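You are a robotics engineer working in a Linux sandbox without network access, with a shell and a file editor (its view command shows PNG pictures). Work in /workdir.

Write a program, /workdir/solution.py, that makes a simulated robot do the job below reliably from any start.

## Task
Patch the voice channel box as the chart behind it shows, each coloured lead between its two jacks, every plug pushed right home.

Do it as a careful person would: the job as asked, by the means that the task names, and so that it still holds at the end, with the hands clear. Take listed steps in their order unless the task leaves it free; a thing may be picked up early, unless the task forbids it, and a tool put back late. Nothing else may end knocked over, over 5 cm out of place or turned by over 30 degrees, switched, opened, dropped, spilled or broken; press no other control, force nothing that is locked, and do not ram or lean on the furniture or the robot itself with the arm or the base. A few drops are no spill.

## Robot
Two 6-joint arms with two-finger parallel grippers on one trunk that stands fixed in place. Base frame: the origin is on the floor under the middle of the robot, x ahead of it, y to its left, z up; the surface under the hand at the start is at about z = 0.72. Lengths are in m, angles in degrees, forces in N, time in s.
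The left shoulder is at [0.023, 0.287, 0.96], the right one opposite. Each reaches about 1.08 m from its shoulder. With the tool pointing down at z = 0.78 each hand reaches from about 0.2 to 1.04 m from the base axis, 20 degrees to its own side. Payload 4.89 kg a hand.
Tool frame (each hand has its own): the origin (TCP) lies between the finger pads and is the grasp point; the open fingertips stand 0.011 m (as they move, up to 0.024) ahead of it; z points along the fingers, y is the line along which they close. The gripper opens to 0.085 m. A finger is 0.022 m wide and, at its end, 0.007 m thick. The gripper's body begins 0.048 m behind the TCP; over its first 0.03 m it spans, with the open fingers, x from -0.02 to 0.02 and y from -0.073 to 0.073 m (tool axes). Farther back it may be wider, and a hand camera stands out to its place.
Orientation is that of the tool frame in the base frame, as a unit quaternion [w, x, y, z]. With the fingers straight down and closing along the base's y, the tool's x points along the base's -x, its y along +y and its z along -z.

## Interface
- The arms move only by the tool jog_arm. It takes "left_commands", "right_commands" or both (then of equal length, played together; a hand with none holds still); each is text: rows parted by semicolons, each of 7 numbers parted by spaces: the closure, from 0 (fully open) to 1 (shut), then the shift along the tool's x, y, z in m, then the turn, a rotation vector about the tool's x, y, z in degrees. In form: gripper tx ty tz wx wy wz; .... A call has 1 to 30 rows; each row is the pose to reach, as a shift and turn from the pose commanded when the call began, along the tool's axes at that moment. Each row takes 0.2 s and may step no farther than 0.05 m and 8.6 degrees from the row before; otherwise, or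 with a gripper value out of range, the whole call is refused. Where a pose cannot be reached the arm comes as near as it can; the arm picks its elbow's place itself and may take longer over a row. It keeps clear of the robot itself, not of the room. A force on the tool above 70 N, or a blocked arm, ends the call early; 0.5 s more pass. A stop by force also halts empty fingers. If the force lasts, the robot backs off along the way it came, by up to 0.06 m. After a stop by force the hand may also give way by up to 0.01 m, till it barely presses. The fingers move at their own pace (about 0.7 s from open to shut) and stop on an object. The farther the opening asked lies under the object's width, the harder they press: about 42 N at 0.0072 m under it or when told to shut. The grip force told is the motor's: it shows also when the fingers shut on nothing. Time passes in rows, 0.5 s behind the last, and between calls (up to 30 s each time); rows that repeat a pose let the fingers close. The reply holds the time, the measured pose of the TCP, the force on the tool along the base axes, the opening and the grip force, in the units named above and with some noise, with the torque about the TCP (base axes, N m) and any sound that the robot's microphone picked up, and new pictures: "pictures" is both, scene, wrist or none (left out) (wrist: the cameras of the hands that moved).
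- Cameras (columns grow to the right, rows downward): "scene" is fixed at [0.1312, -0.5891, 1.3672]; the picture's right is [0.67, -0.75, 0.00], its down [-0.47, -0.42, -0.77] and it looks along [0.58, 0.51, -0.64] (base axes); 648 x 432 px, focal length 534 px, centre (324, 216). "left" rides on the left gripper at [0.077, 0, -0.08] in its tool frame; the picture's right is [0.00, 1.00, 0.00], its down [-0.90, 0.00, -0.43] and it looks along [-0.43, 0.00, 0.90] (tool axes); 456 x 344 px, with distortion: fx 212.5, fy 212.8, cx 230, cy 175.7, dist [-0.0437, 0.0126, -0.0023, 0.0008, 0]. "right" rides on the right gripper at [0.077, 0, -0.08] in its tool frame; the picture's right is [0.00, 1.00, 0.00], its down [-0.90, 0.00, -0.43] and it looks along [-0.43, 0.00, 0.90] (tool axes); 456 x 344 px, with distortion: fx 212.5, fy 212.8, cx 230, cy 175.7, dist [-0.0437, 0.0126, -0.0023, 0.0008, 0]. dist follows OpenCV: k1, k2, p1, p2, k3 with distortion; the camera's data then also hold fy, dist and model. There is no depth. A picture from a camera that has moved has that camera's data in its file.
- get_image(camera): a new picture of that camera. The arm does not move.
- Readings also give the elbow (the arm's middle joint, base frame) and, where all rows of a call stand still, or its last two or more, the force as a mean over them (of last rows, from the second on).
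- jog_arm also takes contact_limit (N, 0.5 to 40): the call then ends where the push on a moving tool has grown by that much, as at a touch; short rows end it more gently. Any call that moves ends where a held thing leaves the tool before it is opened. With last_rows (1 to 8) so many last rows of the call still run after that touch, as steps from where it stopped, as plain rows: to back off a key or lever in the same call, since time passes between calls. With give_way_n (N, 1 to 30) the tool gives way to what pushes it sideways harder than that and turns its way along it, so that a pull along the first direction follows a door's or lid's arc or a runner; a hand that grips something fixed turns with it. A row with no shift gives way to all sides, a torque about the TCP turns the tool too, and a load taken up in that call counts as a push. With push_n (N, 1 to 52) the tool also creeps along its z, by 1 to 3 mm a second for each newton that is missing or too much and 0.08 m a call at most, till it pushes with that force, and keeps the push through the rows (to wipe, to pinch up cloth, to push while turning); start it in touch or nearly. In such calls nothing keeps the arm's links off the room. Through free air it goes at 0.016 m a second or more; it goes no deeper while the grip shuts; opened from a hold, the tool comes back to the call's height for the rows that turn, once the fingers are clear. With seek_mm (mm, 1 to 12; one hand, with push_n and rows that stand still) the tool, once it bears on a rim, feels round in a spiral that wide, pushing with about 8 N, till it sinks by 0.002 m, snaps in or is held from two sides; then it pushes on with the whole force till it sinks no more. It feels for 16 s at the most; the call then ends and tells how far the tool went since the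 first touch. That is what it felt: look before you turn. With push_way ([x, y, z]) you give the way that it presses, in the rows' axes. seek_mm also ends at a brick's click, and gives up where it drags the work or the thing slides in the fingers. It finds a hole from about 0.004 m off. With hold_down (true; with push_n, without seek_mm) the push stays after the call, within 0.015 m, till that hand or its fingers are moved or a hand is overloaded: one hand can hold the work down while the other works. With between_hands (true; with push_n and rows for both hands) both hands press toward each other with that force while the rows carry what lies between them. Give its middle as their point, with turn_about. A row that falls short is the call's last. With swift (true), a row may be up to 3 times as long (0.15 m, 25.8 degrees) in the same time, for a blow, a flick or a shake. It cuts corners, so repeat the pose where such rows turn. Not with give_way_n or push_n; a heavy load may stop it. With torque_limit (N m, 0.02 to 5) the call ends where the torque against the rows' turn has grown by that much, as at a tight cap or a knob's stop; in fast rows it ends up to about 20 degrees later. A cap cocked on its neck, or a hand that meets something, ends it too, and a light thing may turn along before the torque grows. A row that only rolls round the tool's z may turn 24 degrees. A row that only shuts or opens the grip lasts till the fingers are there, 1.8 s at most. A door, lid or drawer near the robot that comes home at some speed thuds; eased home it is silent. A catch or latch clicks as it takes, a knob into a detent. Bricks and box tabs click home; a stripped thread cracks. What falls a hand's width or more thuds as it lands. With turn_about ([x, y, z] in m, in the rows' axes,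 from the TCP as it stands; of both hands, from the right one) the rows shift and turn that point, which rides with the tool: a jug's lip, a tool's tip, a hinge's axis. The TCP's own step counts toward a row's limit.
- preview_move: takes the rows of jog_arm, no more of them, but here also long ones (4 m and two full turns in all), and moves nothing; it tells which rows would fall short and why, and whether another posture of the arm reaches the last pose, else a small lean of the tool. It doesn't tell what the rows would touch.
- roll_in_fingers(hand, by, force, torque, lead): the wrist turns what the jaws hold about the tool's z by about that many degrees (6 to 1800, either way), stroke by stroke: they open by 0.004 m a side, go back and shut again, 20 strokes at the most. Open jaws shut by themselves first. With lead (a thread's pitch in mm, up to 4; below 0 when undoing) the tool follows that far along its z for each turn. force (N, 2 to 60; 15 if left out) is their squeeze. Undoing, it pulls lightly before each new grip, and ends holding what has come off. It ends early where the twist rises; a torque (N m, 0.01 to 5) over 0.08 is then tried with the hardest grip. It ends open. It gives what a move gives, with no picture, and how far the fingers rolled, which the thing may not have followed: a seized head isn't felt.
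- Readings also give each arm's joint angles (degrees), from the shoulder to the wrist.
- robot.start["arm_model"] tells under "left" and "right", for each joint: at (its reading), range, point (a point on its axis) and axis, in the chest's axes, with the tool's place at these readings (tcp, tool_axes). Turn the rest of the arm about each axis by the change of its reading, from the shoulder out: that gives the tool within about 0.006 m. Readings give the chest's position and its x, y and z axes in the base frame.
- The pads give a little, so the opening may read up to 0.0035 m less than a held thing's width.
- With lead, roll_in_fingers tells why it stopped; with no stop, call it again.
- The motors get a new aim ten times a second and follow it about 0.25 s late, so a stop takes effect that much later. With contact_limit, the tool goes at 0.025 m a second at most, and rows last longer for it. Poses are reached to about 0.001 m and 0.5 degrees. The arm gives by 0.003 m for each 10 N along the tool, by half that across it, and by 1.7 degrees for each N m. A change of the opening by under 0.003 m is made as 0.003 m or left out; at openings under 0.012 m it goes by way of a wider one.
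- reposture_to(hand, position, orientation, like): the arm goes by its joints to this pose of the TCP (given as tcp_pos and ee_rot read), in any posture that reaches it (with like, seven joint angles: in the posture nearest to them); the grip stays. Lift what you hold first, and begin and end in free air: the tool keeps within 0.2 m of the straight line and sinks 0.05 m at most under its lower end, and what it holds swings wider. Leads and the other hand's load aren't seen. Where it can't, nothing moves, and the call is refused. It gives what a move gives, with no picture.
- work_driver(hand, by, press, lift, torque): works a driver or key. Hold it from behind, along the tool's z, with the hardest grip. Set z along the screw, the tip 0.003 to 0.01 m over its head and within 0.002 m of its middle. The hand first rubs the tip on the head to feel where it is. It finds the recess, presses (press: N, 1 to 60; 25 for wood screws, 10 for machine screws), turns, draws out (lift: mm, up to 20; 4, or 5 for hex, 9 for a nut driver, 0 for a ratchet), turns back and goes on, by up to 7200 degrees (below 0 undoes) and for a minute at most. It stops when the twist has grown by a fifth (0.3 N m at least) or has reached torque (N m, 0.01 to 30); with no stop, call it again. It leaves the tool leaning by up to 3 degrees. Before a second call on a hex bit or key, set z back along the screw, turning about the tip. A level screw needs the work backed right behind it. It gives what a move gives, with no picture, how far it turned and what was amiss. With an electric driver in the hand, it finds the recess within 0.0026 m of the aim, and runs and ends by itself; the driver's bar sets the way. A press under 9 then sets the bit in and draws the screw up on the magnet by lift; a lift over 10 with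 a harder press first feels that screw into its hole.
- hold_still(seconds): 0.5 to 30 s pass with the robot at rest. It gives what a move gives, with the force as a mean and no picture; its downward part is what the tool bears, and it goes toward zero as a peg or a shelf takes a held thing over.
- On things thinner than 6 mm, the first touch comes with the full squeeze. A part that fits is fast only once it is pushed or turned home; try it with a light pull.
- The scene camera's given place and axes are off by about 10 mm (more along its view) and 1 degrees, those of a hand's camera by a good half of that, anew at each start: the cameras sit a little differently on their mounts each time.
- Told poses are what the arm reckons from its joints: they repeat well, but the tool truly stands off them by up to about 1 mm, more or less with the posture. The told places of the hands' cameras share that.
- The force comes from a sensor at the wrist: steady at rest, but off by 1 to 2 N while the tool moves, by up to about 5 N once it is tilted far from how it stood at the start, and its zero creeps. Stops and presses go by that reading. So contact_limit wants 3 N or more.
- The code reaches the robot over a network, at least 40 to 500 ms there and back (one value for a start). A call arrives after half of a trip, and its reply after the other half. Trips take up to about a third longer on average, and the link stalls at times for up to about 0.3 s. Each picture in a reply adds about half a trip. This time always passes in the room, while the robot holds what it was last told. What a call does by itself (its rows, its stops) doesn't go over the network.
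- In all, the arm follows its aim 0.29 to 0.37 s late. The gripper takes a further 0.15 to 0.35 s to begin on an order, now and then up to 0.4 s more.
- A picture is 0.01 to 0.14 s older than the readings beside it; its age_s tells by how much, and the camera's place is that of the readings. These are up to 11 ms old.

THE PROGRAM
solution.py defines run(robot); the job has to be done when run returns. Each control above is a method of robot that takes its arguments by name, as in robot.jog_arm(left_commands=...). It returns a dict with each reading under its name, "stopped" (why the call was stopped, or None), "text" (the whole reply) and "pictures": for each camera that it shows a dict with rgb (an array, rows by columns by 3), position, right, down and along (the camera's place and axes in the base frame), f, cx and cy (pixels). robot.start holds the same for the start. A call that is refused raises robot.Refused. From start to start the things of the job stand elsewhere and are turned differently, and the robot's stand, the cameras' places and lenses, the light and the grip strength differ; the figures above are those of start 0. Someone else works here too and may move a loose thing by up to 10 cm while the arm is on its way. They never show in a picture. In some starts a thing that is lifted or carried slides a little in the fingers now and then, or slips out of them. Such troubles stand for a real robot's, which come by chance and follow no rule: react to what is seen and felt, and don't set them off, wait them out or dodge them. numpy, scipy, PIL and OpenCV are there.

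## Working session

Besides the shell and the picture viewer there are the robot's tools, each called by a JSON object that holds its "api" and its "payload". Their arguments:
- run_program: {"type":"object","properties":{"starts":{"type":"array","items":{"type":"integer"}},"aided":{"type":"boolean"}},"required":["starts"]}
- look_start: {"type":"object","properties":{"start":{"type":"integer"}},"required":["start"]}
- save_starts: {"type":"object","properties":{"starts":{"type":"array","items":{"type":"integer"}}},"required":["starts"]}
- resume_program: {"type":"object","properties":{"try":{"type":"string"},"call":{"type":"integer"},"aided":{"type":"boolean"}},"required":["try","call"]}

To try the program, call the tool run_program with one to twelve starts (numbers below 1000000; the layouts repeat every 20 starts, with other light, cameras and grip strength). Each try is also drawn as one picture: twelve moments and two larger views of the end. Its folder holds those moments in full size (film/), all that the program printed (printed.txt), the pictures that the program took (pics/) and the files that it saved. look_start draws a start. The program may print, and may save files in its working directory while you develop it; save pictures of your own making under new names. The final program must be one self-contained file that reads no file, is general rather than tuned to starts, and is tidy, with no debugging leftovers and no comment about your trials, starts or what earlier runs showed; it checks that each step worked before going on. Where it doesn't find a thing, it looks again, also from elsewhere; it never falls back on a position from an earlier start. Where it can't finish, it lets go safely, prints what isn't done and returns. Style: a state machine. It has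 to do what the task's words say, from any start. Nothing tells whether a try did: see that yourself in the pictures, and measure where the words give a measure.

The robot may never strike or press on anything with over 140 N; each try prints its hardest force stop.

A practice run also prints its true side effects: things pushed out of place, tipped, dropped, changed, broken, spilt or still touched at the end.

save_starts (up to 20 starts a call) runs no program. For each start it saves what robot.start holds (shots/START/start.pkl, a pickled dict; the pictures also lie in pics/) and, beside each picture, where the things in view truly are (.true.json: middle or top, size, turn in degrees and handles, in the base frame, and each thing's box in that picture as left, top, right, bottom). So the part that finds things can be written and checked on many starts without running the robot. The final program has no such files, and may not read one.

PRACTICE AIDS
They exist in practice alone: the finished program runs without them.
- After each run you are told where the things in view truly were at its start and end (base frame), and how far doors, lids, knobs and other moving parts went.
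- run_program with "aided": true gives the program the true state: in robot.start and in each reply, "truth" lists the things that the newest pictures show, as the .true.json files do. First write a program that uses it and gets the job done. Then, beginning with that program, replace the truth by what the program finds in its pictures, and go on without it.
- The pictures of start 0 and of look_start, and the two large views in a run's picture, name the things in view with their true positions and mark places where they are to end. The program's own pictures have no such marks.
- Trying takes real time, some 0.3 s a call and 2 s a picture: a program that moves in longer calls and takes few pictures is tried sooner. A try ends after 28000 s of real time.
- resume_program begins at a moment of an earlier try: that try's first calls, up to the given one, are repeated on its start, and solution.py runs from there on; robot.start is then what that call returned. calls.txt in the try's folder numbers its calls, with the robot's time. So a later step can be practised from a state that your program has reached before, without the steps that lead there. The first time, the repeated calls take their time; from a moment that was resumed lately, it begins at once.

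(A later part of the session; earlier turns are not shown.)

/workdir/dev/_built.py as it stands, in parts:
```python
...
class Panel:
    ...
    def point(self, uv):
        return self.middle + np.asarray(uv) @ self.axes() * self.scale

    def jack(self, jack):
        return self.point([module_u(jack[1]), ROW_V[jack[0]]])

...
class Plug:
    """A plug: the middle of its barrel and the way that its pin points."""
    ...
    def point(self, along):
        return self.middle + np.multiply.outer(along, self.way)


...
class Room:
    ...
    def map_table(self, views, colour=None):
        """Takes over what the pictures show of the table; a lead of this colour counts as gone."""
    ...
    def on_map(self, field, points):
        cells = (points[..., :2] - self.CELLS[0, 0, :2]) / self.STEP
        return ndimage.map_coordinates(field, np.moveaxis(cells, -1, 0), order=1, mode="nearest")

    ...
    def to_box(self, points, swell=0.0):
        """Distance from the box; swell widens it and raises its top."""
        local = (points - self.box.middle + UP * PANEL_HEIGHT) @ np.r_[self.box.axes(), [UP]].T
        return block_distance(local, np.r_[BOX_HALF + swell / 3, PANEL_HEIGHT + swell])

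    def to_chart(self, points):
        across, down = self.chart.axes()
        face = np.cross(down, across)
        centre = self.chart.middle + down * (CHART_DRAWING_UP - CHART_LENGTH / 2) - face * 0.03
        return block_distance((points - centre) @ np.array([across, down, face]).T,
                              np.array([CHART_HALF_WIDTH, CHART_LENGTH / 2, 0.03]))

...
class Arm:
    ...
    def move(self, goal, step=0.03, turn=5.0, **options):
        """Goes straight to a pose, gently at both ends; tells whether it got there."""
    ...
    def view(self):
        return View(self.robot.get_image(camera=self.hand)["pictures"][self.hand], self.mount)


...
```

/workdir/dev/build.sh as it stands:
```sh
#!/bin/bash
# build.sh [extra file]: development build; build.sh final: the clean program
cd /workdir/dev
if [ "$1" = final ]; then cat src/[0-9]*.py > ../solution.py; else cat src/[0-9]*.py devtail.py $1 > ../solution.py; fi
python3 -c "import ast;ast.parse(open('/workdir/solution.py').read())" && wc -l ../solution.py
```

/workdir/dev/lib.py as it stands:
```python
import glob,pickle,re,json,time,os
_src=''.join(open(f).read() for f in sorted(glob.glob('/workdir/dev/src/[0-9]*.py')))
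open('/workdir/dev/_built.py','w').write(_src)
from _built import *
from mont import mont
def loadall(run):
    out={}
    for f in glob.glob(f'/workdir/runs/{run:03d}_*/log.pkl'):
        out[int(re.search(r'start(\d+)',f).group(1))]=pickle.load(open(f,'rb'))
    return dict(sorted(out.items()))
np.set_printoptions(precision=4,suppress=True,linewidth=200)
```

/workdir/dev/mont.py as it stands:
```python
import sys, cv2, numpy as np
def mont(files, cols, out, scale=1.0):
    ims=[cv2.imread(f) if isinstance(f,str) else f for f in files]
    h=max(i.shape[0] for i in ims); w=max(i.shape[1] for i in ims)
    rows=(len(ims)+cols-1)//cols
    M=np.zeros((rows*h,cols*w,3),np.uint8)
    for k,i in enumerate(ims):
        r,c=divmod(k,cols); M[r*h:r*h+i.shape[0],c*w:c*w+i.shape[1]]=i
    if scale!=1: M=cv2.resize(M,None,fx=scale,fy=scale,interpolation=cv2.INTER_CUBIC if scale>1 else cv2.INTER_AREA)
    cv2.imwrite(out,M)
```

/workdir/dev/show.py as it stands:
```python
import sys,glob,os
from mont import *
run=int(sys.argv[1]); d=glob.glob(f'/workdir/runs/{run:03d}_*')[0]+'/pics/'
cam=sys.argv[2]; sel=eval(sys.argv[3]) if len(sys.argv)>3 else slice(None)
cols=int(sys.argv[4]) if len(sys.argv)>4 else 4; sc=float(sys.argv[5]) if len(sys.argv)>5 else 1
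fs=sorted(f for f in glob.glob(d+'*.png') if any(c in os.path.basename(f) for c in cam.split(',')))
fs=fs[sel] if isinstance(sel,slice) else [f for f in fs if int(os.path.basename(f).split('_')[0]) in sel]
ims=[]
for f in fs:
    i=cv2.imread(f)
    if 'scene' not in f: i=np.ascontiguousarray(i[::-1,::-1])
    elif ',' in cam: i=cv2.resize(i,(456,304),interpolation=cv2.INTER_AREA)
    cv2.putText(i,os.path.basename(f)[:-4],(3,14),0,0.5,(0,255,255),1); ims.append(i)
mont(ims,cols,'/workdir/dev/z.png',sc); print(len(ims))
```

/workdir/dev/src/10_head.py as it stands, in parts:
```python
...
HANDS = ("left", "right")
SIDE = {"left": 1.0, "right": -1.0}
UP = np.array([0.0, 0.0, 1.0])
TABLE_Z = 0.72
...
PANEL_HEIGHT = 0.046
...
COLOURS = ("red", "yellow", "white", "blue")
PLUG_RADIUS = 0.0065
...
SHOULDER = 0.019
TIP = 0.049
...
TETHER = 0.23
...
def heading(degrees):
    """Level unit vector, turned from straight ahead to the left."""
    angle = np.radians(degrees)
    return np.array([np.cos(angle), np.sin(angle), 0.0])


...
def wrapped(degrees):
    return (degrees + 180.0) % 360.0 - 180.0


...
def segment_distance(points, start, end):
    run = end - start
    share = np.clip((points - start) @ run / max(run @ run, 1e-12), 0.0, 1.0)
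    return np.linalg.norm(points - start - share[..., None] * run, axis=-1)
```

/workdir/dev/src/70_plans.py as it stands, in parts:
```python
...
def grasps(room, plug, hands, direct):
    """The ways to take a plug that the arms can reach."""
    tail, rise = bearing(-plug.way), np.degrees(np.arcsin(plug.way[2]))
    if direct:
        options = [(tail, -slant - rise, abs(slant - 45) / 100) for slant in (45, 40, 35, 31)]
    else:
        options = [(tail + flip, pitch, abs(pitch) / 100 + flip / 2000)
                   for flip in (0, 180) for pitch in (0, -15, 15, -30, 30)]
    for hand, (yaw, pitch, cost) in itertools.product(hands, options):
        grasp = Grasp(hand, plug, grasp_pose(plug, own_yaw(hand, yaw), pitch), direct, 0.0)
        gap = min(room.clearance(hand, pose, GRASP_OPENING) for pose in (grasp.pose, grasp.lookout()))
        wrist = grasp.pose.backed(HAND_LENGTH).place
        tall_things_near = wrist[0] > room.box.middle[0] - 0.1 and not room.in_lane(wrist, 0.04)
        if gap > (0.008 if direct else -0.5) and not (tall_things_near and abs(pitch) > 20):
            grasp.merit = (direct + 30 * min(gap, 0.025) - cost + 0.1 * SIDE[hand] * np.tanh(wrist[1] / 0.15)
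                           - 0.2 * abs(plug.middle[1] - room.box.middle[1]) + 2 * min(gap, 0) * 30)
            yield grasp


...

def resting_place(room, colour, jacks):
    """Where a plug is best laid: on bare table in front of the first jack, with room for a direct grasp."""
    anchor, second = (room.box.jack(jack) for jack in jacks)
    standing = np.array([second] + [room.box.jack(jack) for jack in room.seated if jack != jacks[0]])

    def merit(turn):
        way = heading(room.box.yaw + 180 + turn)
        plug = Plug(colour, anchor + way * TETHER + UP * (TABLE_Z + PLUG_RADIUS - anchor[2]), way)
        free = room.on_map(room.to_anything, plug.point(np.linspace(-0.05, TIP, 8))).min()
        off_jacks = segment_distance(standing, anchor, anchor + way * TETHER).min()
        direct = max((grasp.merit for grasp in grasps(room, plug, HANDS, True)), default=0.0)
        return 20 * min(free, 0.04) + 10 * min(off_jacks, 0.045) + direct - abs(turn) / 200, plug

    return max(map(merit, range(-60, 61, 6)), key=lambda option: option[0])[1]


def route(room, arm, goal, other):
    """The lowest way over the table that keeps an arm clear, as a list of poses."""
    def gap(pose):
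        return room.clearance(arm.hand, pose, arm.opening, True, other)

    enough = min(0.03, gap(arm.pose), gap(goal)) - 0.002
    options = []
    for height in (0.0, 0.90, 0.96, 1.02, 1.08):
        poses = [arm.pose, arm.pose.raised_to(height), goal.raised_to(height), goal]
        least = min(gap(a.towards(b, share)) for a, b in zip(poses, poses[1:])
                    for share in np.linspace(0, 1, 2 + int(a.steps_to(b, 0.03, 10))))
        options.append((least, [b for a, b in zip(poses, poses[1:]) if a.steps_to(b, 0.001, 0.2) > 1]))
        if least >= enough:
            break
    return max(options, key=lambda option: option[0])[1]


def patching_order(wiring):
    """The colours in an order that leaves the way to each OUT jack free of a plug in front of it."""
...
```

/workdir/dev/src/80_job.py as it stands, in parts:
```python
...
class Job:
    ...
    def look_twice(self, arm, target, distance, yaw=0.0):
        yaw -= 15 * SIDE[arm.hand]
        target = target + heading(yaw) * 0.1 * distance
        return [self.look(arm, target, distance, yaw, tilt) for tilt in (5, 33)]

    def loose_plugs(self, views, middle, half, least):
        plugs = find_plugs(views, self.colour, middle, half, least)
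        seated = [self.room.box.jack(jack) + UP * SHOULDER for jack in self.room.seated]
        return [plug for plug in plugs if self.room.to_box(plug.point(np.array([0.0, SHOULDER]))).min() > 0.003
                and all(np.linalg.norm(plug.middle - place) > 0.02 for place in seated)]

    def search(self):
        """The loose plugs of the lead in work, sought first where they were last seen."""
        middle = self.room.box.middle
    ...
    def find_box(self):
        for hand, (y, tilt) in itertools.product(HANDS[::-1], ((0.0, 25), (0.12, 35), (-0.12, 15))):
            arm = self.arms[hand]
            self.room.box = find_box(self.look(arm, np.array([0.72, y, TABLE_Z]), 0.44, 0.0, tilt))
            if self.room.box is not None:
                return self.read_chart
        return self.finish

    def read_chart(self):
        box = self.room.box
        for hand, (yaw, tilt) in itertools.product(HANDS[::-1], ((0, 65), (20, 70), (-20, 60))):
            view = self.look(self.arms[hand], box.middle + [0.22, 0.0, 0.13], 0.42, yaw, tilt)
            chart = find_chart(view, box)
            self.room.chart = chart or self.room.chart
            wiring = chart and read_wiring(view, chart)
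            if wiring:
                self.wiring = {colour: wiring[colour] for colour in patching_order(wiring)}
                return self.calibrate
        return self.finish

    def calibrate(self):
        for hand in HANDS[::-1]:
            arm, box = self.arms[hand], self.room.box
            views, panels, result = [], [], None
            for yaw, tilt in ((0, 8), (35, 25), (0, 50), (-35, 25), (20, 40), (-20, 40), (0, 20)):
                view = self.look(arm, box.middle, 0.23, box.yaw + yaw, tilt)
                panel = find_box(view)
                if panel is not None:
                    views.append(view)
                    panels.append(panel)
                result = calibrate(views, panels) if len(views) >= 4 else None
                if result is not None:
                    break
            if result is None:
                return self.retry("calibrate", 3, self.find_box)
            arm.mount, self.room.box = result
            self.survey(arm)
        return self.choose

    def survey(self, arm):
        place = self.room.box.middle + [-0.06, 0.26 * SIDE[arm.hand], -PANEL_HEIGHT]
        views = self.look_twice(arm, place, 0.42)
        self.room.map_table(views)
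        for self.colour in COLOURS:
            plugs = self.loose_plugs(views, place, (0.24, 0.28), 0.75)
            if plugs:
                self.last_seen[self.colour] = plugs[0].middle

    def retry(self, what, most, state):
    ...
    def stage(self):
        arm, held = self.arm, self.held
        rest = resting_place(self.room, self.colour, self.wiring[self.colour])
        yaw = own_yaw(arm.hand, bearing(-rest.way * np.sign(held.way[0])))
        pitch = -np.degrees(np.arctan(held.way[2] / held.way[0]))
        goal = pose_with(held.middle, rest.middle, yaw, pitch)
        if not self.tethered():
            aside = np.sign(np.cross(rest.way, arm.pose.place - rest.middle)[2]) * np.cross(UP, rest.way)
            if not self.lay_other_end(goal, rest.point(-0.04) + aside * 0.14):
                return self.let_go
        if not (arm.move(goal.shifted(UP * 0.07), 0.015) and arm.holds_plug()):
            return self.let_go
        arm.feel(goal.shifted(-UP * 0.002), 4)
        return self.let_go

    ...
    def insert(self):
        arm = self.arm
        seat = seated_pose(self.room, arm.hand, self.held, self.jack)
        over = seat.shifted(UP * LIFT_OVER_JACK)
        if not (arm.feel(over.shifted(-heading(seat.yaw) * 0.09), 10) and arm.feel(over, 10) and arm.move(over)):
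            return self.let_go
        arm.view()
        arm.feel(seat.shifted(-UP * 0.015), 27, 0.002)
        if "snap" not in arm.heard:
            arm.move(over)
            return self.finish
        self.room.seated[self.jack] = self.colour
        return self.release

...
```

{"api": "run_program", "payload": {"starts": [0], "aided": true}}

```text
start 0: the program ran to its end; ended at 368 s after 161 calls; force stops 0; side effects: jumper white a is still touched; picture: runs/006_start0/film.png
truly, at the start (base frame, m): red jumper lead middle [0.598, 0.035, 0.723]; red jumper plug middle [0.481, 0.042, 0.727], turned -120.0 degrees; red jumper plug middle [0.498, 0.073, 0.727], turned -120.0 degrees; yellow jumper lead middle [0.602, -0.305, 0.723]; yellow jumper plug middle [0.491, -0.329, 0.727], turned -62.0 degrees; yellow jumper plug middle [0.508, -0.36, 0.727], turned -62.0 degrees; white jumper lead middle [0.772, 0.152, 0.723]; white jumper plug middle [0.657, 0.134, 0.727], turned -90.0 degrees; white jumper plug middle [0.657, 0.17, 0.727], turned -90.0 degrees; blue jumper lead middle [0.717, -0.383, 0.723]; blue jumper plug middle [0.605, -0.35, 0.727], turned -98.0 degrees; blue jumper plug middle [0.6, -0.386, 0.727], turned -98.0 degrees; low diffuser block middle [0.585, 0.275, 0.747], turned -87.0 degrees; low diffuser block middle [0.66, 0.275, 0.747], turned -88.0 degrees; tall diffuser block middle [0.735, 0.275, 0.772], turned -94.0 degrees; medium diffuser block middle [0.66, 0.35, 0.76], turned -87.0 degrees
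truly, at the end (base frame, m): red jumper lead middle [0.598, 0.035, 0.723]; red jumper plug middle [0.48, 0.044, 0.727], turned -118.0 degrees; red jumper plug middle [0.499, 0.075, 0.727], turned -121.0 degrees; yellow jumper lead middle [0.602, -0.305, 0.723]; yellow jumper plug middle [0.491, -0.329, 0.727], turned -62.0 degrees; yellow jumper plug middle [0.508, -0.36, 0.727], turned -62.0 degrees; white jumper lead middle [0.44, 0.412, 0.943]; white jumper plug middle [0.396, 0.421, 1.05], turned -90.0 degrees; white jumper plug middle [0.42, 0.425, 0.755], turned 79.0 degrees; blue jumper lead middle [0.717, -0.383, 0.723]; blue jumper plug middle [0.605, -0.35, 0.727], turned -98.0 degrees; blue jumper plug middle [0.6, -0.386, 0.727], turned -98.0 degrees; short diffuser block middle [0.585, 0.35, 0.735], turned -94.0 degrees; low diffuser block middle [0.585, 0.275, 0.747], turned -87.0 degrees; hinge post middle [0.451, -0.627, 0.741], turned -90.0 degrees; low diffuser block middle [0.66, 0.275, 0.747], turned -88.0 degrees
seated 0 t 368 {'take': 7, 'withdraw': 6, 'measure': 1, 'insert': 1}
```

```bash
cd /workdir/runs/006*; cut -c1-220 notes.txt | head -90
```

```text
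[0 0s] find_box None None
[3 8s] read_chart None None
[5 11s] calibrate None None
[17 35s]     find_plugs red 
[17 35s]     find_plugs yellow (0.504,-0.321,0.726 b-152 e0 s0.91) (0.521,-0.353,0.726 b-152 e0 s0.91)
[17 35s]     find_plugs white 
[17 35s]     find_plugs blue (0.615,-0.387,0.726 b172 e0 s0.95) (0.619,-0.352,0.726 b172 e0 s0.95) (0.594,-0.126,0.764 b-178 e11 s0.81) (0.586,-0.150,0.767 b179 e18 s0.77)
[30 65s]     find_plugs red (0.493,0.036,0.726 b151 e0 s0.93) (0.511,0.067,0.726 b150 e0 s0.93)
[30 65s]     find_plugs yellow 
[30 65s]     find_plugs white (0.672,0.171,0.726 b180 e0 s0.95) (0.671,0.134,0.726 b180 e0 s0.93)
[30 65s]     find_plugs blue (0.817,0.065,0.740 b-79 e-15 s0.89) (0.587,-0.154,0.761 b154 e8 s0.85) (0.592,-0.130,0.762 b159 e16 s0.82)
[30 65s] choose blue None
[30 65s] locate blue ('OUT', 3)
[34 76s]     find_plugs blue (0.818,0.069,0.739 b70 e-39 s0.91) (0.870,-0.160,0.806 b142 e-21 s0.85) (0.580,-0.165,0.747 b137 e23 s0.84) (0.594,-0.133,0.759 b-163 e-27 s0.83) (0.586,-0.148,0.769 b134 e27 s0.83) (0.662,-0
[38 81s]     find_plugs blue (0.817,0.065,0.741 b-79 e-27 s0.89)
[38 81s]     best_grasp (0.817,0.065,0.741 b-79 e-27 s0.89) -> left (0.817,0.065,0.741 b-79 e-27 s0.89) pitch -15 yaw 101 direct False merit -1.97
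[38 81s] take blue ('OUT', 3)
[42 92s] withdraw blue ('OUT', 3)
[43 94s] choose blue ('OUT', 3)
[43 94s] locate blue ('OUT', 3)
[47 102s]     find_plugs blue (0.818,0.065,0.740 b-75 e-34 s0.90) (0.580,-0.165,0.747 b138 e23 s0.84) (0.870,-0.159,0.807 b143 e-23 s0.84) (0.594,-0.133,0.759 b-163 e-27 s0.84) (0.894,-0.186,0.792 b-36 e33 s0.70) (0.661,
[51 108s]     find_plugs blue (0.818,0.064,0.738 b-78 e-30 s0.89)
[51 108s]     best_grasp (0.818,0.064,0.738 b-78 e-30 s0.89) -> left (0.818,0.064,0.738 b-78 e-30 s0.89) pitch -15 yaw 102 direct False merit -2.22
[51 108s] take blue ('OUT', 3)
[54 118s] withdraw blue ('OUT', 3)
[55 120s] choose blue ('OUT', 3)
[55 120s] locate blue ('OUT', 3)
[59 128s]     find_plugs blue (0.818,0.070,0.739 b87 e-5 s0.89) (0.596,-0.127,0.766 b-162 e-28 s0.83) (0.869,-0.160,0.806 b140 e-17 s0.83) (0.579,-0.169,0.742 b138 e22 s0.81) (0.668,0.236,0.796 b-105 e-21 s0.74) (0.675,-
[63 134s]     find_plugs blue (0.818,0.070,0.739 b73 e-36 s0.90)
[63 134s]     best_grasp (0.818,0.070,0.739 b73 e-36 s0.90) -> right (0.818,0.070,0.739 b73 e-36 s0.90) pitch -30 yaw -107 direct False merit -2.15
[63 134s] take blue ('OUT', 3)
[69 156s]   ! take right [0.8153, 0.0596, 0.7878] F [-0.2, -0.7, -0.4] open 0.0252 lim 6  stopped in row 14 (right hand): contact
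[69 156s] withdraw blue ('OUT', 3)
[70 157s] choose blue ('OUT', 3)
[70 157s] locate blue ('OUT', 3)
[75 169s]     find_plugs blue (0.826,0.067,0.738 b-78 e-29 s0.91) (0.594,-0.133,0.758 b-163 e-27 s0.83) (0.581,-0.163,0.750 b137 e23 s0.83) (0.584,-0.154,0.761 b135 e25 s0.83) (0.893,-0.186,0.781 b140 e-20 s0.81) (0.674,
[79 175s]     find_plugs blue (0.826,0.071,0.737 b73 e-33 s0.89)
[79 175s]     best_grasp (0.826,0.071,0.737 b73 e-33 s0.89) -> right (0.826,0.071,0.737 b73 e-33 s0.89) pitch -30 yaw -107 direct False merit -2.89
[79 175s] take blue ('OUT', 3)
[85 196s]   ! take right [0.8229, 0.059, 0.7898] F [-0.6, -0.6, -0.7] open 0.0255 lim 6  stopped in row 12 (right hand): contact
[85 196s] withdraw blue ('OUT', 3)
[86 198s] choose blue ('OUT', 3)
[86 198s] locate blue ('OUT', 3)
[91 210s]     find_plugs blue (0.832,0.072,0.741 b68 e-37 s0.90) (0.591,-0.129,0.764 b142 e34 s0.86) (0.875,-0.155,0.813 b146 e-35 s0.86) (0.675,-0.140,0.771 b81 e13 s0.75) (0.662,-0.170,0.763 b-31 e-26 s0.71) (0.908,-0.
[95 216s]     find_plugs blue (0.831,0.073,0.743 b69 e-37 s0.89)
[95 216s]     best_grasp (0.831,0.073,0.743 b69 e-37 s0.89) -> left (0.831,0.073,0.743 b69 e-37 s0.89) pitch -15 yaw -111 direct False merit -2.93
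[95 216s] take blue ('OUT', 3)
[101 233s]   ! take left [0.8328, 0.0726, 0.7876] F [-0.6, 2.0, 1.3] open 0.0255 lim 6  stopped in row 15 (left hand): contact
[101 233s] withdraw blue ('OUT', 3)
[102 235s] choose blue ('OUT', 3)
[102 235s] locate blue ('OUT', 3)
[106 241s]     find_plugs blue (0.841,0.069,0.740 b-80 e-30 s0.91) (0.591,-0.128,0.765 b141 e35 s0.87) (0.875,-0.146,0.824 b156 e-51 s0.86) (0.587,-0.137,0.752 b144 e33 s0.85) (0.875,-0.114,0.815 b93 e21 s0.79) (0.674,-0
[110 247s]     find_plugs blue (0.841,0.069,0.740 b-83 e-27 s0.90)
[110 247s]     best_grasp (0.841,0.069,0.740 b-83 e-27 s0.90) -> left (0.841,0.069,0.740 b-83 e-27 s0.90) pitch -15 yaw 97 direct False merit -3.54
[110 247s] take blue ('OUT', 3)
[113 258s] withdraw blue ('OUT', 3)
[114 260s] choose blue ('OUT', 3)
[114 260s] locate white ('OUT', 4)
[118 268s]     find_plugs white (0.671,0.170,0.726 b180 e0 s0.94) (0.670,0.134,0.726 b180 e0 s0.92) (0.656,-0.109,0.769 b-85 e-36 s0.69)
[122 275s]     find_plugs white (0.671,0.170,0.726 b180 e0 s0.93) (0.670,0.134,0.726 b180 e0 s0.88)
[122 275s]     best_grasp (0.671,0.170,0.726 b180 e0 s0.93) (0.670,0.134,0.726 b180 e0 s0.88) -> left (0.670,0.134,0.726 b180 e0 s0.88) pitch -35 yaw -0 direct True merit 1.67
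[122 275s] take white ('OUT', 4)
[128 292s]   ! take left [0.6786, 0.1345, 0.7457] F [0.6, 1.2, 3.9] open 0.0249 lim 4  stopped in row 14 (left hand): contact
[132 300s] carry white ('OUT', 4)
[132 300s]     resting_place (0.410,-0.163,0.726 b173 e0 s0.00)
[145 334s] measure white ('OUT', 4)
[149 344s] insert white ('OUT', 4)
[157 360s]   ! insert left [0.6186, -0.1888, 0.7957] F [-1.3, -4.7, -0.6] open 0.0133 lim 27  stopped in row 28 (left hand): contact
[160 362s] finish white ('OUT', 4)
```

```bash
cd /workdir/dev; cat > lg.py <<'E'
from lib import *
def load(run,start=None):
    f=glob.glob(f'/workdir/runs/{run:03d}_start{"*" if start is None else start}/log.pkl')[0]
    return pickle.load(open(f,'rb'))
def truths(r,name): return [t for t in r.get('truth',[]) if name in t['name']]
E
python3 -c "
from lg import *
st,log=load(6)
for n,tag,h,r in log:
    if 150<n<162: print(n,tag,h,{k:v for k,v in r.items() if k in ('heard','left_tcp_pos','left_force','left_mean force','clock')},[(t['centre'],t.get('tilt')) for t in truths(r,'white jumper plug')], [k for k in r if 'left' not in k and 'right' not in k and 'chest' not in k])
"; ls ../runs/006*/pics | tail -22 | tr '\n' ' '; python3 show.py 6 scene,left,right 'slice(-16,None)' 4 0.85
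```

```text
151 insert scene {} [([0.552, -0.171, 0.811], 0), ([0.421, -0.15, 0.728], 81)] ['stopped', 'taken', 'truth', 'pictures', 'ctx']
152 insert left {'clock': 351.6, 'left_tcp_pos': [0.6179, -0.1878, 0.8316], 'left_force': [-2.1, -4.3, -2.4], 'left_mean force': [-2.05, -4.52, -2.02]} [([0.638, -0.192, 0.811], 0), ([0.427, -0.141, 0.728], 81)] ['stopped', 'clock', 'truth', 'pictures']
153 insert scene {} [([0.638, -0.192, 0.811], 0), ([0.427, -0.141, 0.728], 81)] ['stopped', 'taken', 'truth', 'pictures', 'ctx']
154 insert left {'clock': 353.1, 'left_tcp_pos': [0.6179, -0.1877, 0.8318], 'left_force': [-2.0, -4.6, -2.4], 'left_mean force': [-2.2, -4.58, -2.35]} [([0.638, -0.193, 0.811], 1), ([0.427, -0.141, 0.728], 81)] ['stopped', 'clock', 'truth', 'pictures']
155 insert scene {} [([0.638, -0.193, 0.811], 1), ([0.427, -0.141, 0.728], 81)] ['stopped', 'taken', 'truth', 'pictures', 'ctx']
156 insert left {} [([0.638, -0.193, 0.811], 1), ([0.427, -0.141, 0.728], 81)] ['stopped', 'taken', 'truth', 'pictures', 'ctx']
157 insert left {'clock': 359.8, 'left_tcp_pos': [0.6186, -0.1888, 0.7957], 'left_force': [-1.3, -4.7, -0.6]} [([0.639, -0.193, 0.775], 1), ([0.428, -0.137, 0.728], 87)] ['stopped', 'clock', 'truth', 'pictures']
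158 insert scene {} [([0.639, -0.193, 0.775], 1), ([0.428, -0.137, 0.728], 87)] ['stopped', 'taken', 'truth', 'pictures', 'ctx']
159 insert left {'clock': 361.5, 'left_tcp_pos': [0.6186, -0.1874, 0.8316], 'left_force': [-1.7, -5.1, -2.2], 'left_mean force': [-1.63, -4.9, -2.18]} [([0.638, -0.192, 0.81], 2), ([0.428, -0.14, 0.728], 82)] ['stopped', 'clock', 'truth', 'pictures']
160 insert scene {} [([0.638, -0.192, 0.81], 2), ([0.428, -0.14, 0.728], 82)] ['stopped', 'taken', 'truth', 'pictures', 'ctx']
161 finish left {'clock': 367.7, 'left_tcp_pos': [0.4026, 0.4212, 1.0787], 'left_force': [0.0, -0.2, -0.2], 'left_mean force': [0.02, -0.15, -0.19]} [([0.396, 0.421, 1.05], 59), ([0.42, 0.425, 0.755], 12)] ['stopped', 'clock', 'truth', 'pictures']
170_scene.json 170_scene.png 173_scene.json 173_scene.png 175_scene.json 175_scene.png 177_right.json 177_right.png 178_left.json 178_left.png 181_scene.json 181_scene.png 183_scene.json 183_scene.png 185_scene.json 185_scene.png 186_left.json 186_left.png 188_scene.json 188_scene.png 190_scene.json 190_scene.png 16
```

View /workdir/dev/z.png

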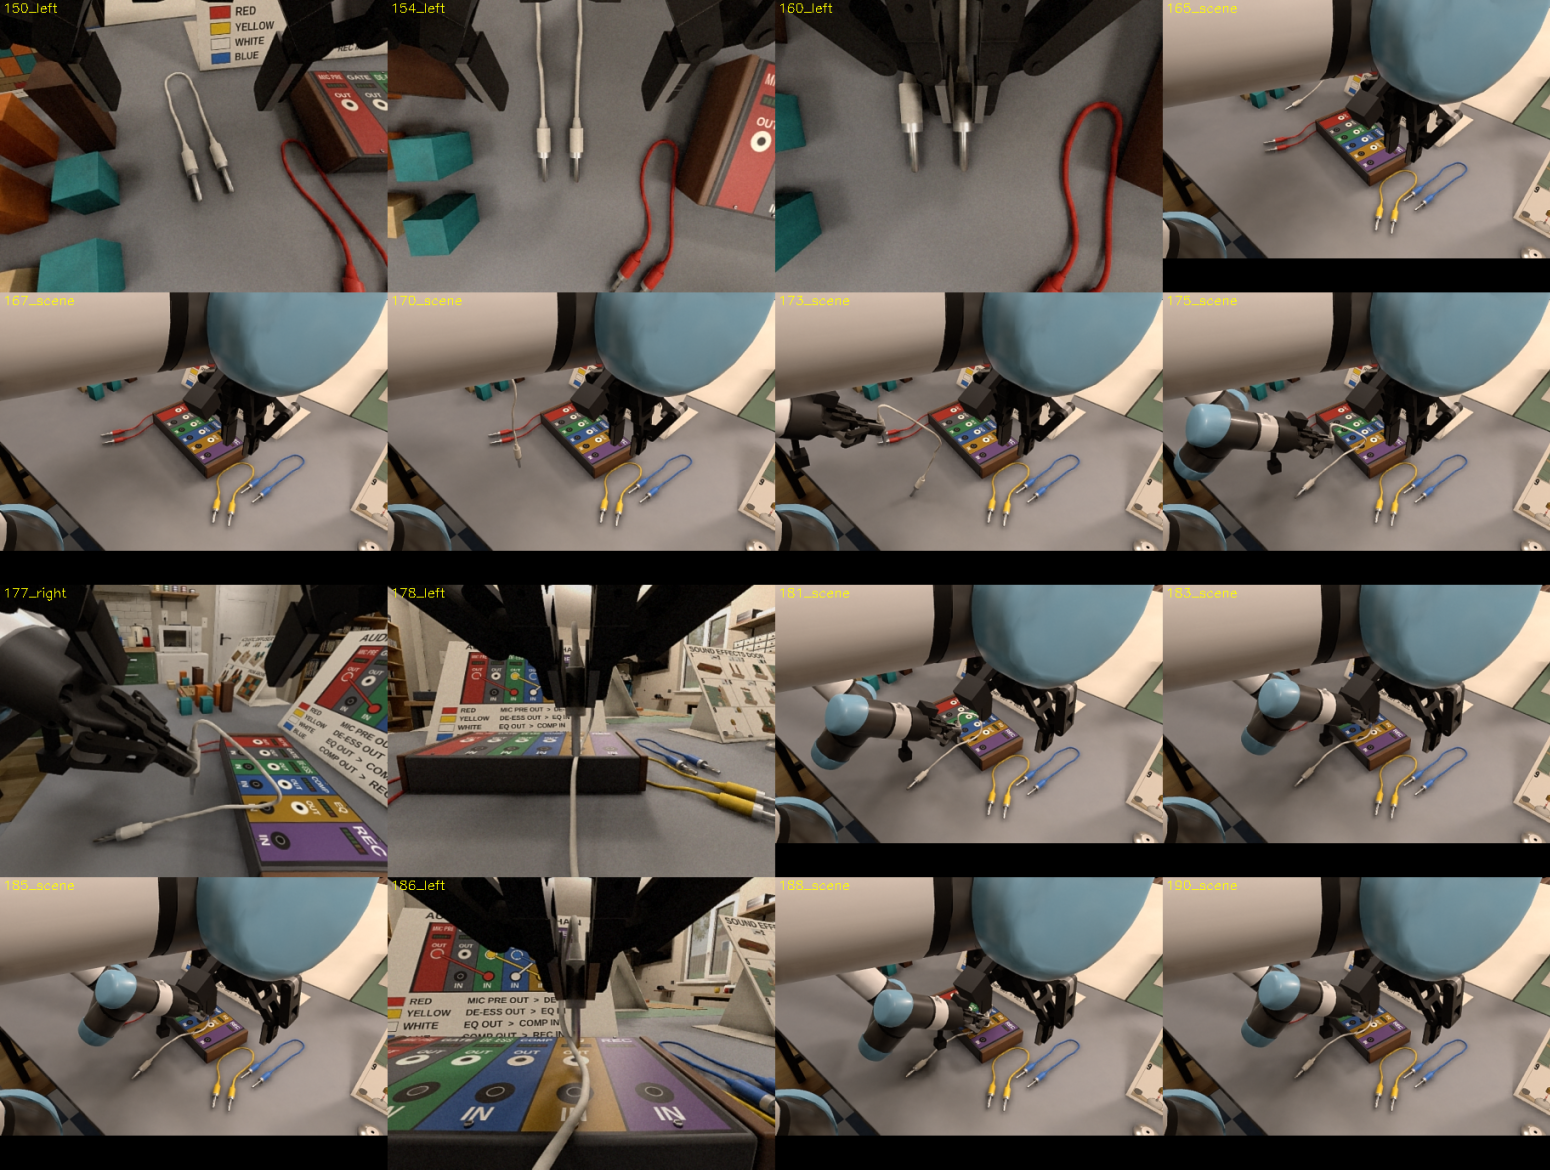

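```bash
cd /workdir/dev; python3 -c "
import cv2,numpy as np
from mont import mont
d='../runs/006_start0/pics/'
def c(f,x,y,w,h,s):
    i=cv2.imread(d+f)
    if 'scene' not in f: i=i[::-1,::-1]
    return cv2.resize(np.ascontiguousarray(i[y:y+h,x:x+w]),None,fx=s,fy=s,interpolation=cv2.INTER_CUBIC)
mont([c('177_right.png',165,140,130,130,4),c('186_left.png',160,100,130,130,4),c('188_scene.png',260,130,130,130,4)],3,'z.png')"
```

```text
(no output)
```

View /workdir/dev/z.png

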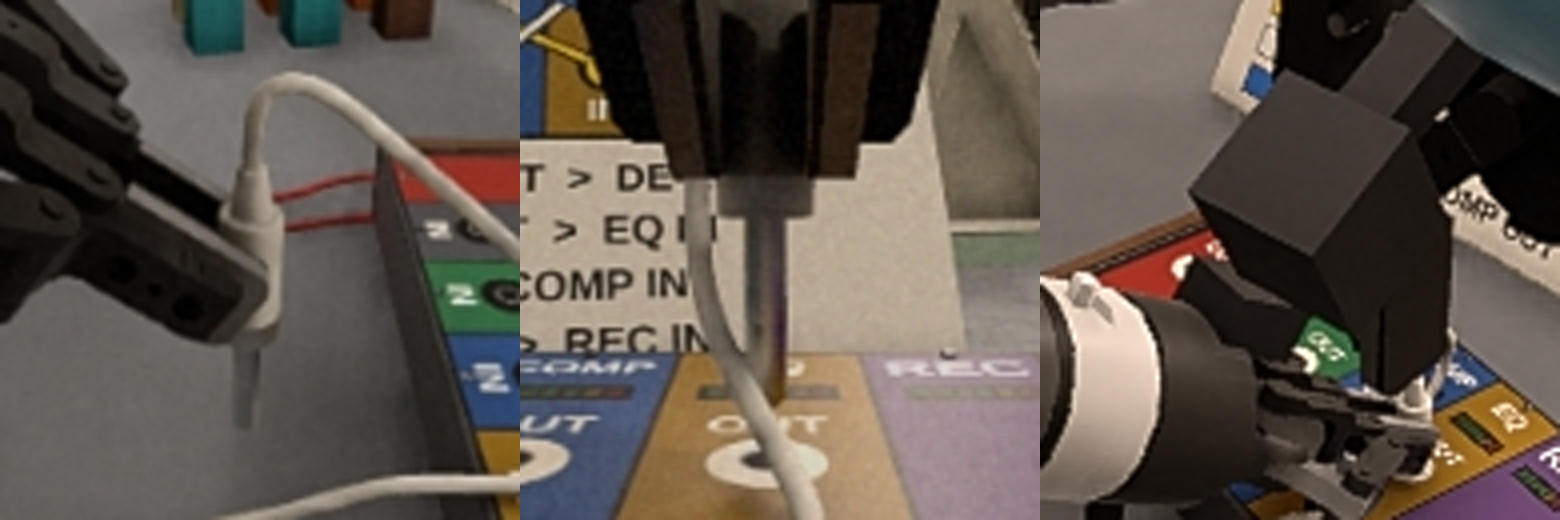

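```bash
cd /workdir/dev; python3 - <<'E'
s=open('src/80_job.py').read()
s=s.replace('''        return [plug for plug in plugs if self.room.to_box(plug.point(np.array([0.0, SHOULDER]))).min() > 0.003
                and all(np.linalg.norm(plug.middle - place) > 0.02 for place in seated)]
''','''        return [plug for plug in plugs if self.room.to_box(plug.point(np.array([0.0, SHOULDER]))).min() > 0.003
                and self.room.to_chart(plug.middle) > 0.008 and plug.middle[2] > TABLE_Z
                and (plug.middle[2] < TABLE_Z + 0.015 or plug.score > least + 0.08)
                and all(np.linalg.norm(plug.middle - place) > 0.02 for place in seated)]
''')
s=s.replace('''            if self.room.box is not None:
                return self.read_chart''','''            if self.room.box is not None:
                return self.calibrate''')
s=s.replace('''patching_order(wiring)}
                return self.calibrate''','''patching_order(wiring)}
                return self.survey''')
s=s.replace("for hand, (yaw, tilt) in itertools.product(HANDS[::-1], ((0, 65)","for hand, (yaw, tilt) in itertools.product(HANDS, ((0, 65)")
s=s.replace('''            self.survey(arm)
        return self.choose

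    def survey(self, arm):
        place = self.room.box.middle + [-0.06, 0.26 * SIDE[arm.hand], -PANEL_HEIGHT]
        views = self.look_twice(arm, place, 0.42)
        self.room.map_table(views)
        for self.colour in COLOURS:
            plugs = self.loose_plugs(views, place, (0.24, 0.28), 0.75)
            if plugs:
                self.last_seen[self.colour] = plugs[0].middle
''','''        return self.read_chart

    def survey(self):
        found = []
        for arm in self.arms.values():
            place = self.room.box.middle + [-0.06, 0.26 * SIDE[arm.hand], -PANEL_HEIGHT]
            views = self.look_twice(arm, place, 0.42)
            self.room.map_table(views)
            for self.colour in COLOURS:
                found += self.loose_plugs(views, place, (0.24, 0.28), 0.75)
        self.last_seen = {plug.colour: plug.middle for plug in sorted(found, key=lambda plug: plug.score)}
        return self.choose
''')
s=s.replace("rest = resting_place(self.room, self.colour, self.wiring[self.colour])\n            self.last_seen","rest = resting_place(self.room, self.colour, self.wiring[self.colour][0], seat.yaw)\n            self.last_seen")
s=s.replace("rest = resting_place(self.room, self.colour, self.wiring[self.colour])\n","rest = resting_place(self.room, self.colour, self.wiring[self.colour][0])\n")
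s=s.replace('''        if "snap" not in arm.heard:
            arm.move(over)
            return self.finish
''','''        if "snap" not in arm.heard:
            arm.move(over)
            arm.view()
            return self.finish
''')
open('src/80_job.py','w').write(s)
s=open('src/70_plans.py').read()
a=s.index('def resting_place'); b=s.index('def route')
s=s[:a]+'''def resting_place(room, colour, jack, approach=None):
    """Where to lay a plug: on bare table within its cord's reach of a jack, with room for a direct grasp.

    If a hand is to come at the jack by the yaw approach, the cord is kept to one side of its way.
    """
    anchor = room.box.jack(jack)

    def merit(turn):
        way = heading(room.box.yaw + 180 + turn)
        plug = Plug(colour, anchor + way * TETHER + UP * (TABLE_Z + PLUG_RADIUS - anchor[2]), way)
        free = room.on_map(room.to_anything, plug.point(np.linspace(-0.05, TIP, 8))).min()
        off_plugs = min([segment_distance(room.box.jack(other), anchor, anchor + way * TETHER)
                         for other in room.seated if other != jack] + [0.03])
        aside = 0.0 if approach is None else min(abs(wrapped(room.box.yaw + turn - approach)), 32)
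        direct = max((grasp.merit for grasp in grasps(room, plug, HANDS, True)), default=0.0)
        return 20 * min(free, 0.04) + 10 * off_plugs + aside / 15 + direct - abs(turn) / 200, plug

    return max(map(merit, range(-66, 67, 6)), key=lambda option: option[0])[1]


'''+s[b:]
s=s.replace("gap > (0.008 if direct else -0.5)","gap > (0.008 if direct else -0.002)").replace("- 0.2 * abs(plug.middle[1] - room.box.middle[1]) + 2 * min(gap, 0) * 30)","- 0.2 * abs(plug.middle[1] - room.box.middle[1]))")
open('src/70_plans.py','w').write(s)
E
cat > x1.py <<'E'
E
./build.sh x1.py
```

```text
1207 ../solution.py
```

{"api": "run_program", "payload": {"starts": [0,18,5], "aided": true}}

```text
start 0: the program ran to its end; ended at 435 s after 170 calls; force stops 0; side effects: jumper white a is still touched; picture: runs/007_start0/film.png
truly, at the start (base frame, m): red jumper lead middle [0.598, 0.035, 0.723]; red jumper plug middle [0.481, 0.042, 0.727], turned -120.0 degrees; red jumper plug middle [0.498, 0.073, 0.727], turned -120.0 degrees; yellow jumper lead middle [0.602, -0.305, 0.723]; yellow jumper plug middle [0.491, -0.329, 0.727], turned -62.0 degrees; yellow jumper plug middle [0.508, -0.36, 0.727], turned -62.0 degrees; white jumper lead middle [0.772, 0.152, 0.723]; white jumper plug middle [0.657, 0.134, 0.727], turned -90.0 degrees; white jumper plug middle [0.657, 0.17, 0.727], turned -90.0 degrees; blue jumper lead middle [0.717, -0.383, 0.723]; blue jumper plug middle [0.605, -0.35, 0.727], turned -98.0 degrees; blue jumper plug middle [0.6, -0.386, 0.727], turned -98.0 degrees; low diffuser block middle [0.585, 0.275, 0.747], turned -87.0 degrees; low diffuser block middle [0.66, 0.275, 0.747], turned -88.0 degrees; tall diffuser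 block middle [0.735, 0.275, 0.772], turned -94.0 degrees; medium diffuser block middle [0.66, 0.35, 0.76], turned -87.0 degrees
truly, at the end (base frame, m): red jumper lead middle [0.598, 0.036, 0.723]; red jumper plug middle [0.482, 0.052, 0.727], turned -123.0 degrees; red jumper plug middle [0.499, 0.074, 0.727], turned -120.0 degrees; yellow jumper lead middle [0.602, -0.305, 0.723]; yellow jumper plug middle [0.491, -0.329, 0.727], turned -62.0 degrees; yellow jumper plug middle [0.508, -0.36, 0.727], turned -62.0 degrees; white jumper lead middle [0.444, 0.412, 0.941]; white jumper plug middle [0.393, 0.421, 1.053], turned -90.0 degrees; blue jumper lead middle [0.661, -0.215, 0.819]; blue jumper plug middle [0.588, -0.223, 0.772], turned 31.0 degrees; blue jumper plug middle [0.648, -0.153, 0.772], turned -104.0 degrees; short diffuser block middle [0.585, 0.35, 0.735], turned -94.0 degrees; hinge post middle [0.451, -0.627, 0.741], turned -90.0 degrees; low diffuser block middle [0.585, 0.275, 0.747], turned -87.0 degrees; china door knob middle [0.37, -0.7, 0.733], turned -90.0 degrees; low diffuser block middle [0.66, 0.275, 0.747], turned -88.0 degrees
seated 2 t 435 {'take': 4, 'stage': 1, 'withdraw': 1, 'measure': 3, 'insert': 3}

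start 18: the program ran to its end; ended at 165 s after 68 calls; force stops 0; side effects: jumper blue a is still touched; picture: runs/007_start18/film.png
truly, at the start (base frame, m): red jumper lead middle [0.588, 0.215, 0.723]; red jumper plug middle [0.484, 0.163, 0.727], turned -72.0 degrees; red jumper plug middle [0.473, 0.198, 0.727], turned -72.0 degrees; yellow jumper lead middle [0.723, -0.372, 0.723]; yellow jumper plug middle [0.627, -0.307, 0.727], turned -116.0 degrees; yellow jumper plug middle [0.61, -0.339, 0.727], turned -116.0 degrees; white jumper lead middle [0.597, 0.324, 0.723]; white jumper plug middle [0.492, 0.273, 0.727], turned -73.0 degrees; white jumper plug middle [0.481, 0.308, 0.727], turned -73.0 degrees; blue jumper lead middle [0.638, -0.13, 0.723]; blue jumper plug middle [0.528, -0.095, 0.727], turned -77.0 degrees; blue jumper plug middle [0.536, -0.13, 0.727], turned -77.0 degrees; low diffuser block middle [0.585, 0.425, 0.747], turned -87.0 degrees; low diffuser block middle [0.66, 0.425, 0.747], turned -88.0 degrees; tall diffuser block middle [0.735, 0.425, 0.772], turned -94.0 degrees; medium diffuser block middle [0.66, 0.5, 0.76], turned -87.0 degrees
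truly, at the end (base frame, m): red jumper lead middle [0.588, 0.215, 0.723]; red jumper plug middle [0.484, 0.163, 0.727], turned -72.0 degrees; red jumper plug middle [0.473, 0.198, 0.727], turned -72.0 degrees; yellow jumper lead middle [0.723, -0.372, 0.723]; yellow jumper plug middle [0.627, -0.307, 0.727], turned -116.0 degrees; yellow jumper plug middle [0.61, -0.339, 0.727], turned -116.0 degrees; white jumper lead middle [0.597, 0.324, 0.723]; white jumper plug middle [0.492, 0.273, 0.727], turned -73.0 degrees; white jumper plug middle [0.481, 0.308, 0.727], turned -73.0 degrees; blue jumper lead middle [0.443, -0.441, 0.949]; blue jumper plug middle [0.396, -0.421, 1.052], turned -89.0 degrees; blue jumper plug middle [0.427, -0.442, 0.761], turned -13.0 degrees; hinge post middle [0.451, -0.477, 0.741], turned -90.0 degrees; china door knob middle [0.37, -0.55, 0.733], turned -90.0 degrees; low diffuser block middle [0.585, 0.425, 0.747], turned -87.0 degrees; short diffuser block middle [0.585, 0.5, 0.735], turned -94.0 degrees
seated 0 t 165 {'take': 1, 'measure': 1, 'insert': 1}

start 5: the program ran to its end; ended at 490 s after 172 calls; force stops 0; side effects: jumper white a is still touched; picture: runs/007_start5/film.png
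truly, at the start (base frame, m): red jumper lead middle [0.661, 0.218, 0.723]; red jumper plug middle [0.572, 0.155, 0.727], turned -51.0 degrees; red jumper plug middle [0.549, 0.183, 0.727], turned -51.0 degrees; yellow jumper lead middle [0.814, -0.395, 0.723]; yellow jumper plug middle [0.702, -0.365, 0.727], turned -96.0 degrees; yellow jumper plug middle [0.698, -0.401, 0.727], turned -96.0 degrees; white jumper lead middle [0.812, 0.297, 0.723]; white jumper plug middle [0.704, 0.256, 0.727], turned -78.0 degrees; white jumper plug middle [0.696, 0.291, 0.727], turned -78.0 degrees; blue jumper lead middle [0.624, -0.158, 0.724]; blue jumper plug middle [0.537, -0.101, 0.727], turned -75.0 degrees; blue jumper plug middle [0.546, -0.135, 0.727], turned -75.0 degrees; tall diffuser block middle [0.785, 0.375, 0.772], turned -94.0 degrees; low diffuser block middle [0.71, 0.375, 0.747], turned -88.0 degrees; low diffuser block middle [0.635, 0.375, 0.747], turned -87.0 degrees; medium diffuser block middle [0.71, 0.45, 0.76], turned -87.0 degrees
truly, at the end (base frame, m): red jumper lead middle [0.661, 0.218, 0.723]; red jumper plug middle [0.572, 0.155, 0.727], turned -51.0 degrees; red jumper plug middle [0.549, 0.183, 0.727], turned -51.0 degrees; yellow jumper lead middle [0.814, -0.395, 0.723]; yellow jumper plug middle [0.702, -0.365, 0.727], turned -96.0 degrees; yellow jumper plug middle [0.698, -0.401, 0.727], turned -96.0 degrees; white jumper lead middle [0.435, -0.433, 0.952]; white jumper plug middle [0.396, -0.421, 1.048], turned -88.0 degrees; white jumper plug middle [0.421, -0.434, 0.76], turned 104.0 degrees; blue jumper lead middle [0.712, -0.15, 0.81]; blue jumper plug middle [0.719, -0.057, 0.772], turned -99.0 degrees; blue jumper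 plug middle [0.666, -0.133, 0.772], turned -121.0 degrees; hinge post middle [0.501, -0.527, 0.741], turned -90.0 degrees; china door knob middle [0.42, -0.6, 0.733], turned -90.0 degrees; low diffuser block middle [0.635, 0.375, 0.747], turned -87.0 degrees; short diffuser block middle [0.635, 0.45, 0.735], turned -94.0 degrees
seated 2 t 490 {'take': 4, 'measure': 3, 'insert': 3, 'stage': 1, 'withdraw': 1}
```

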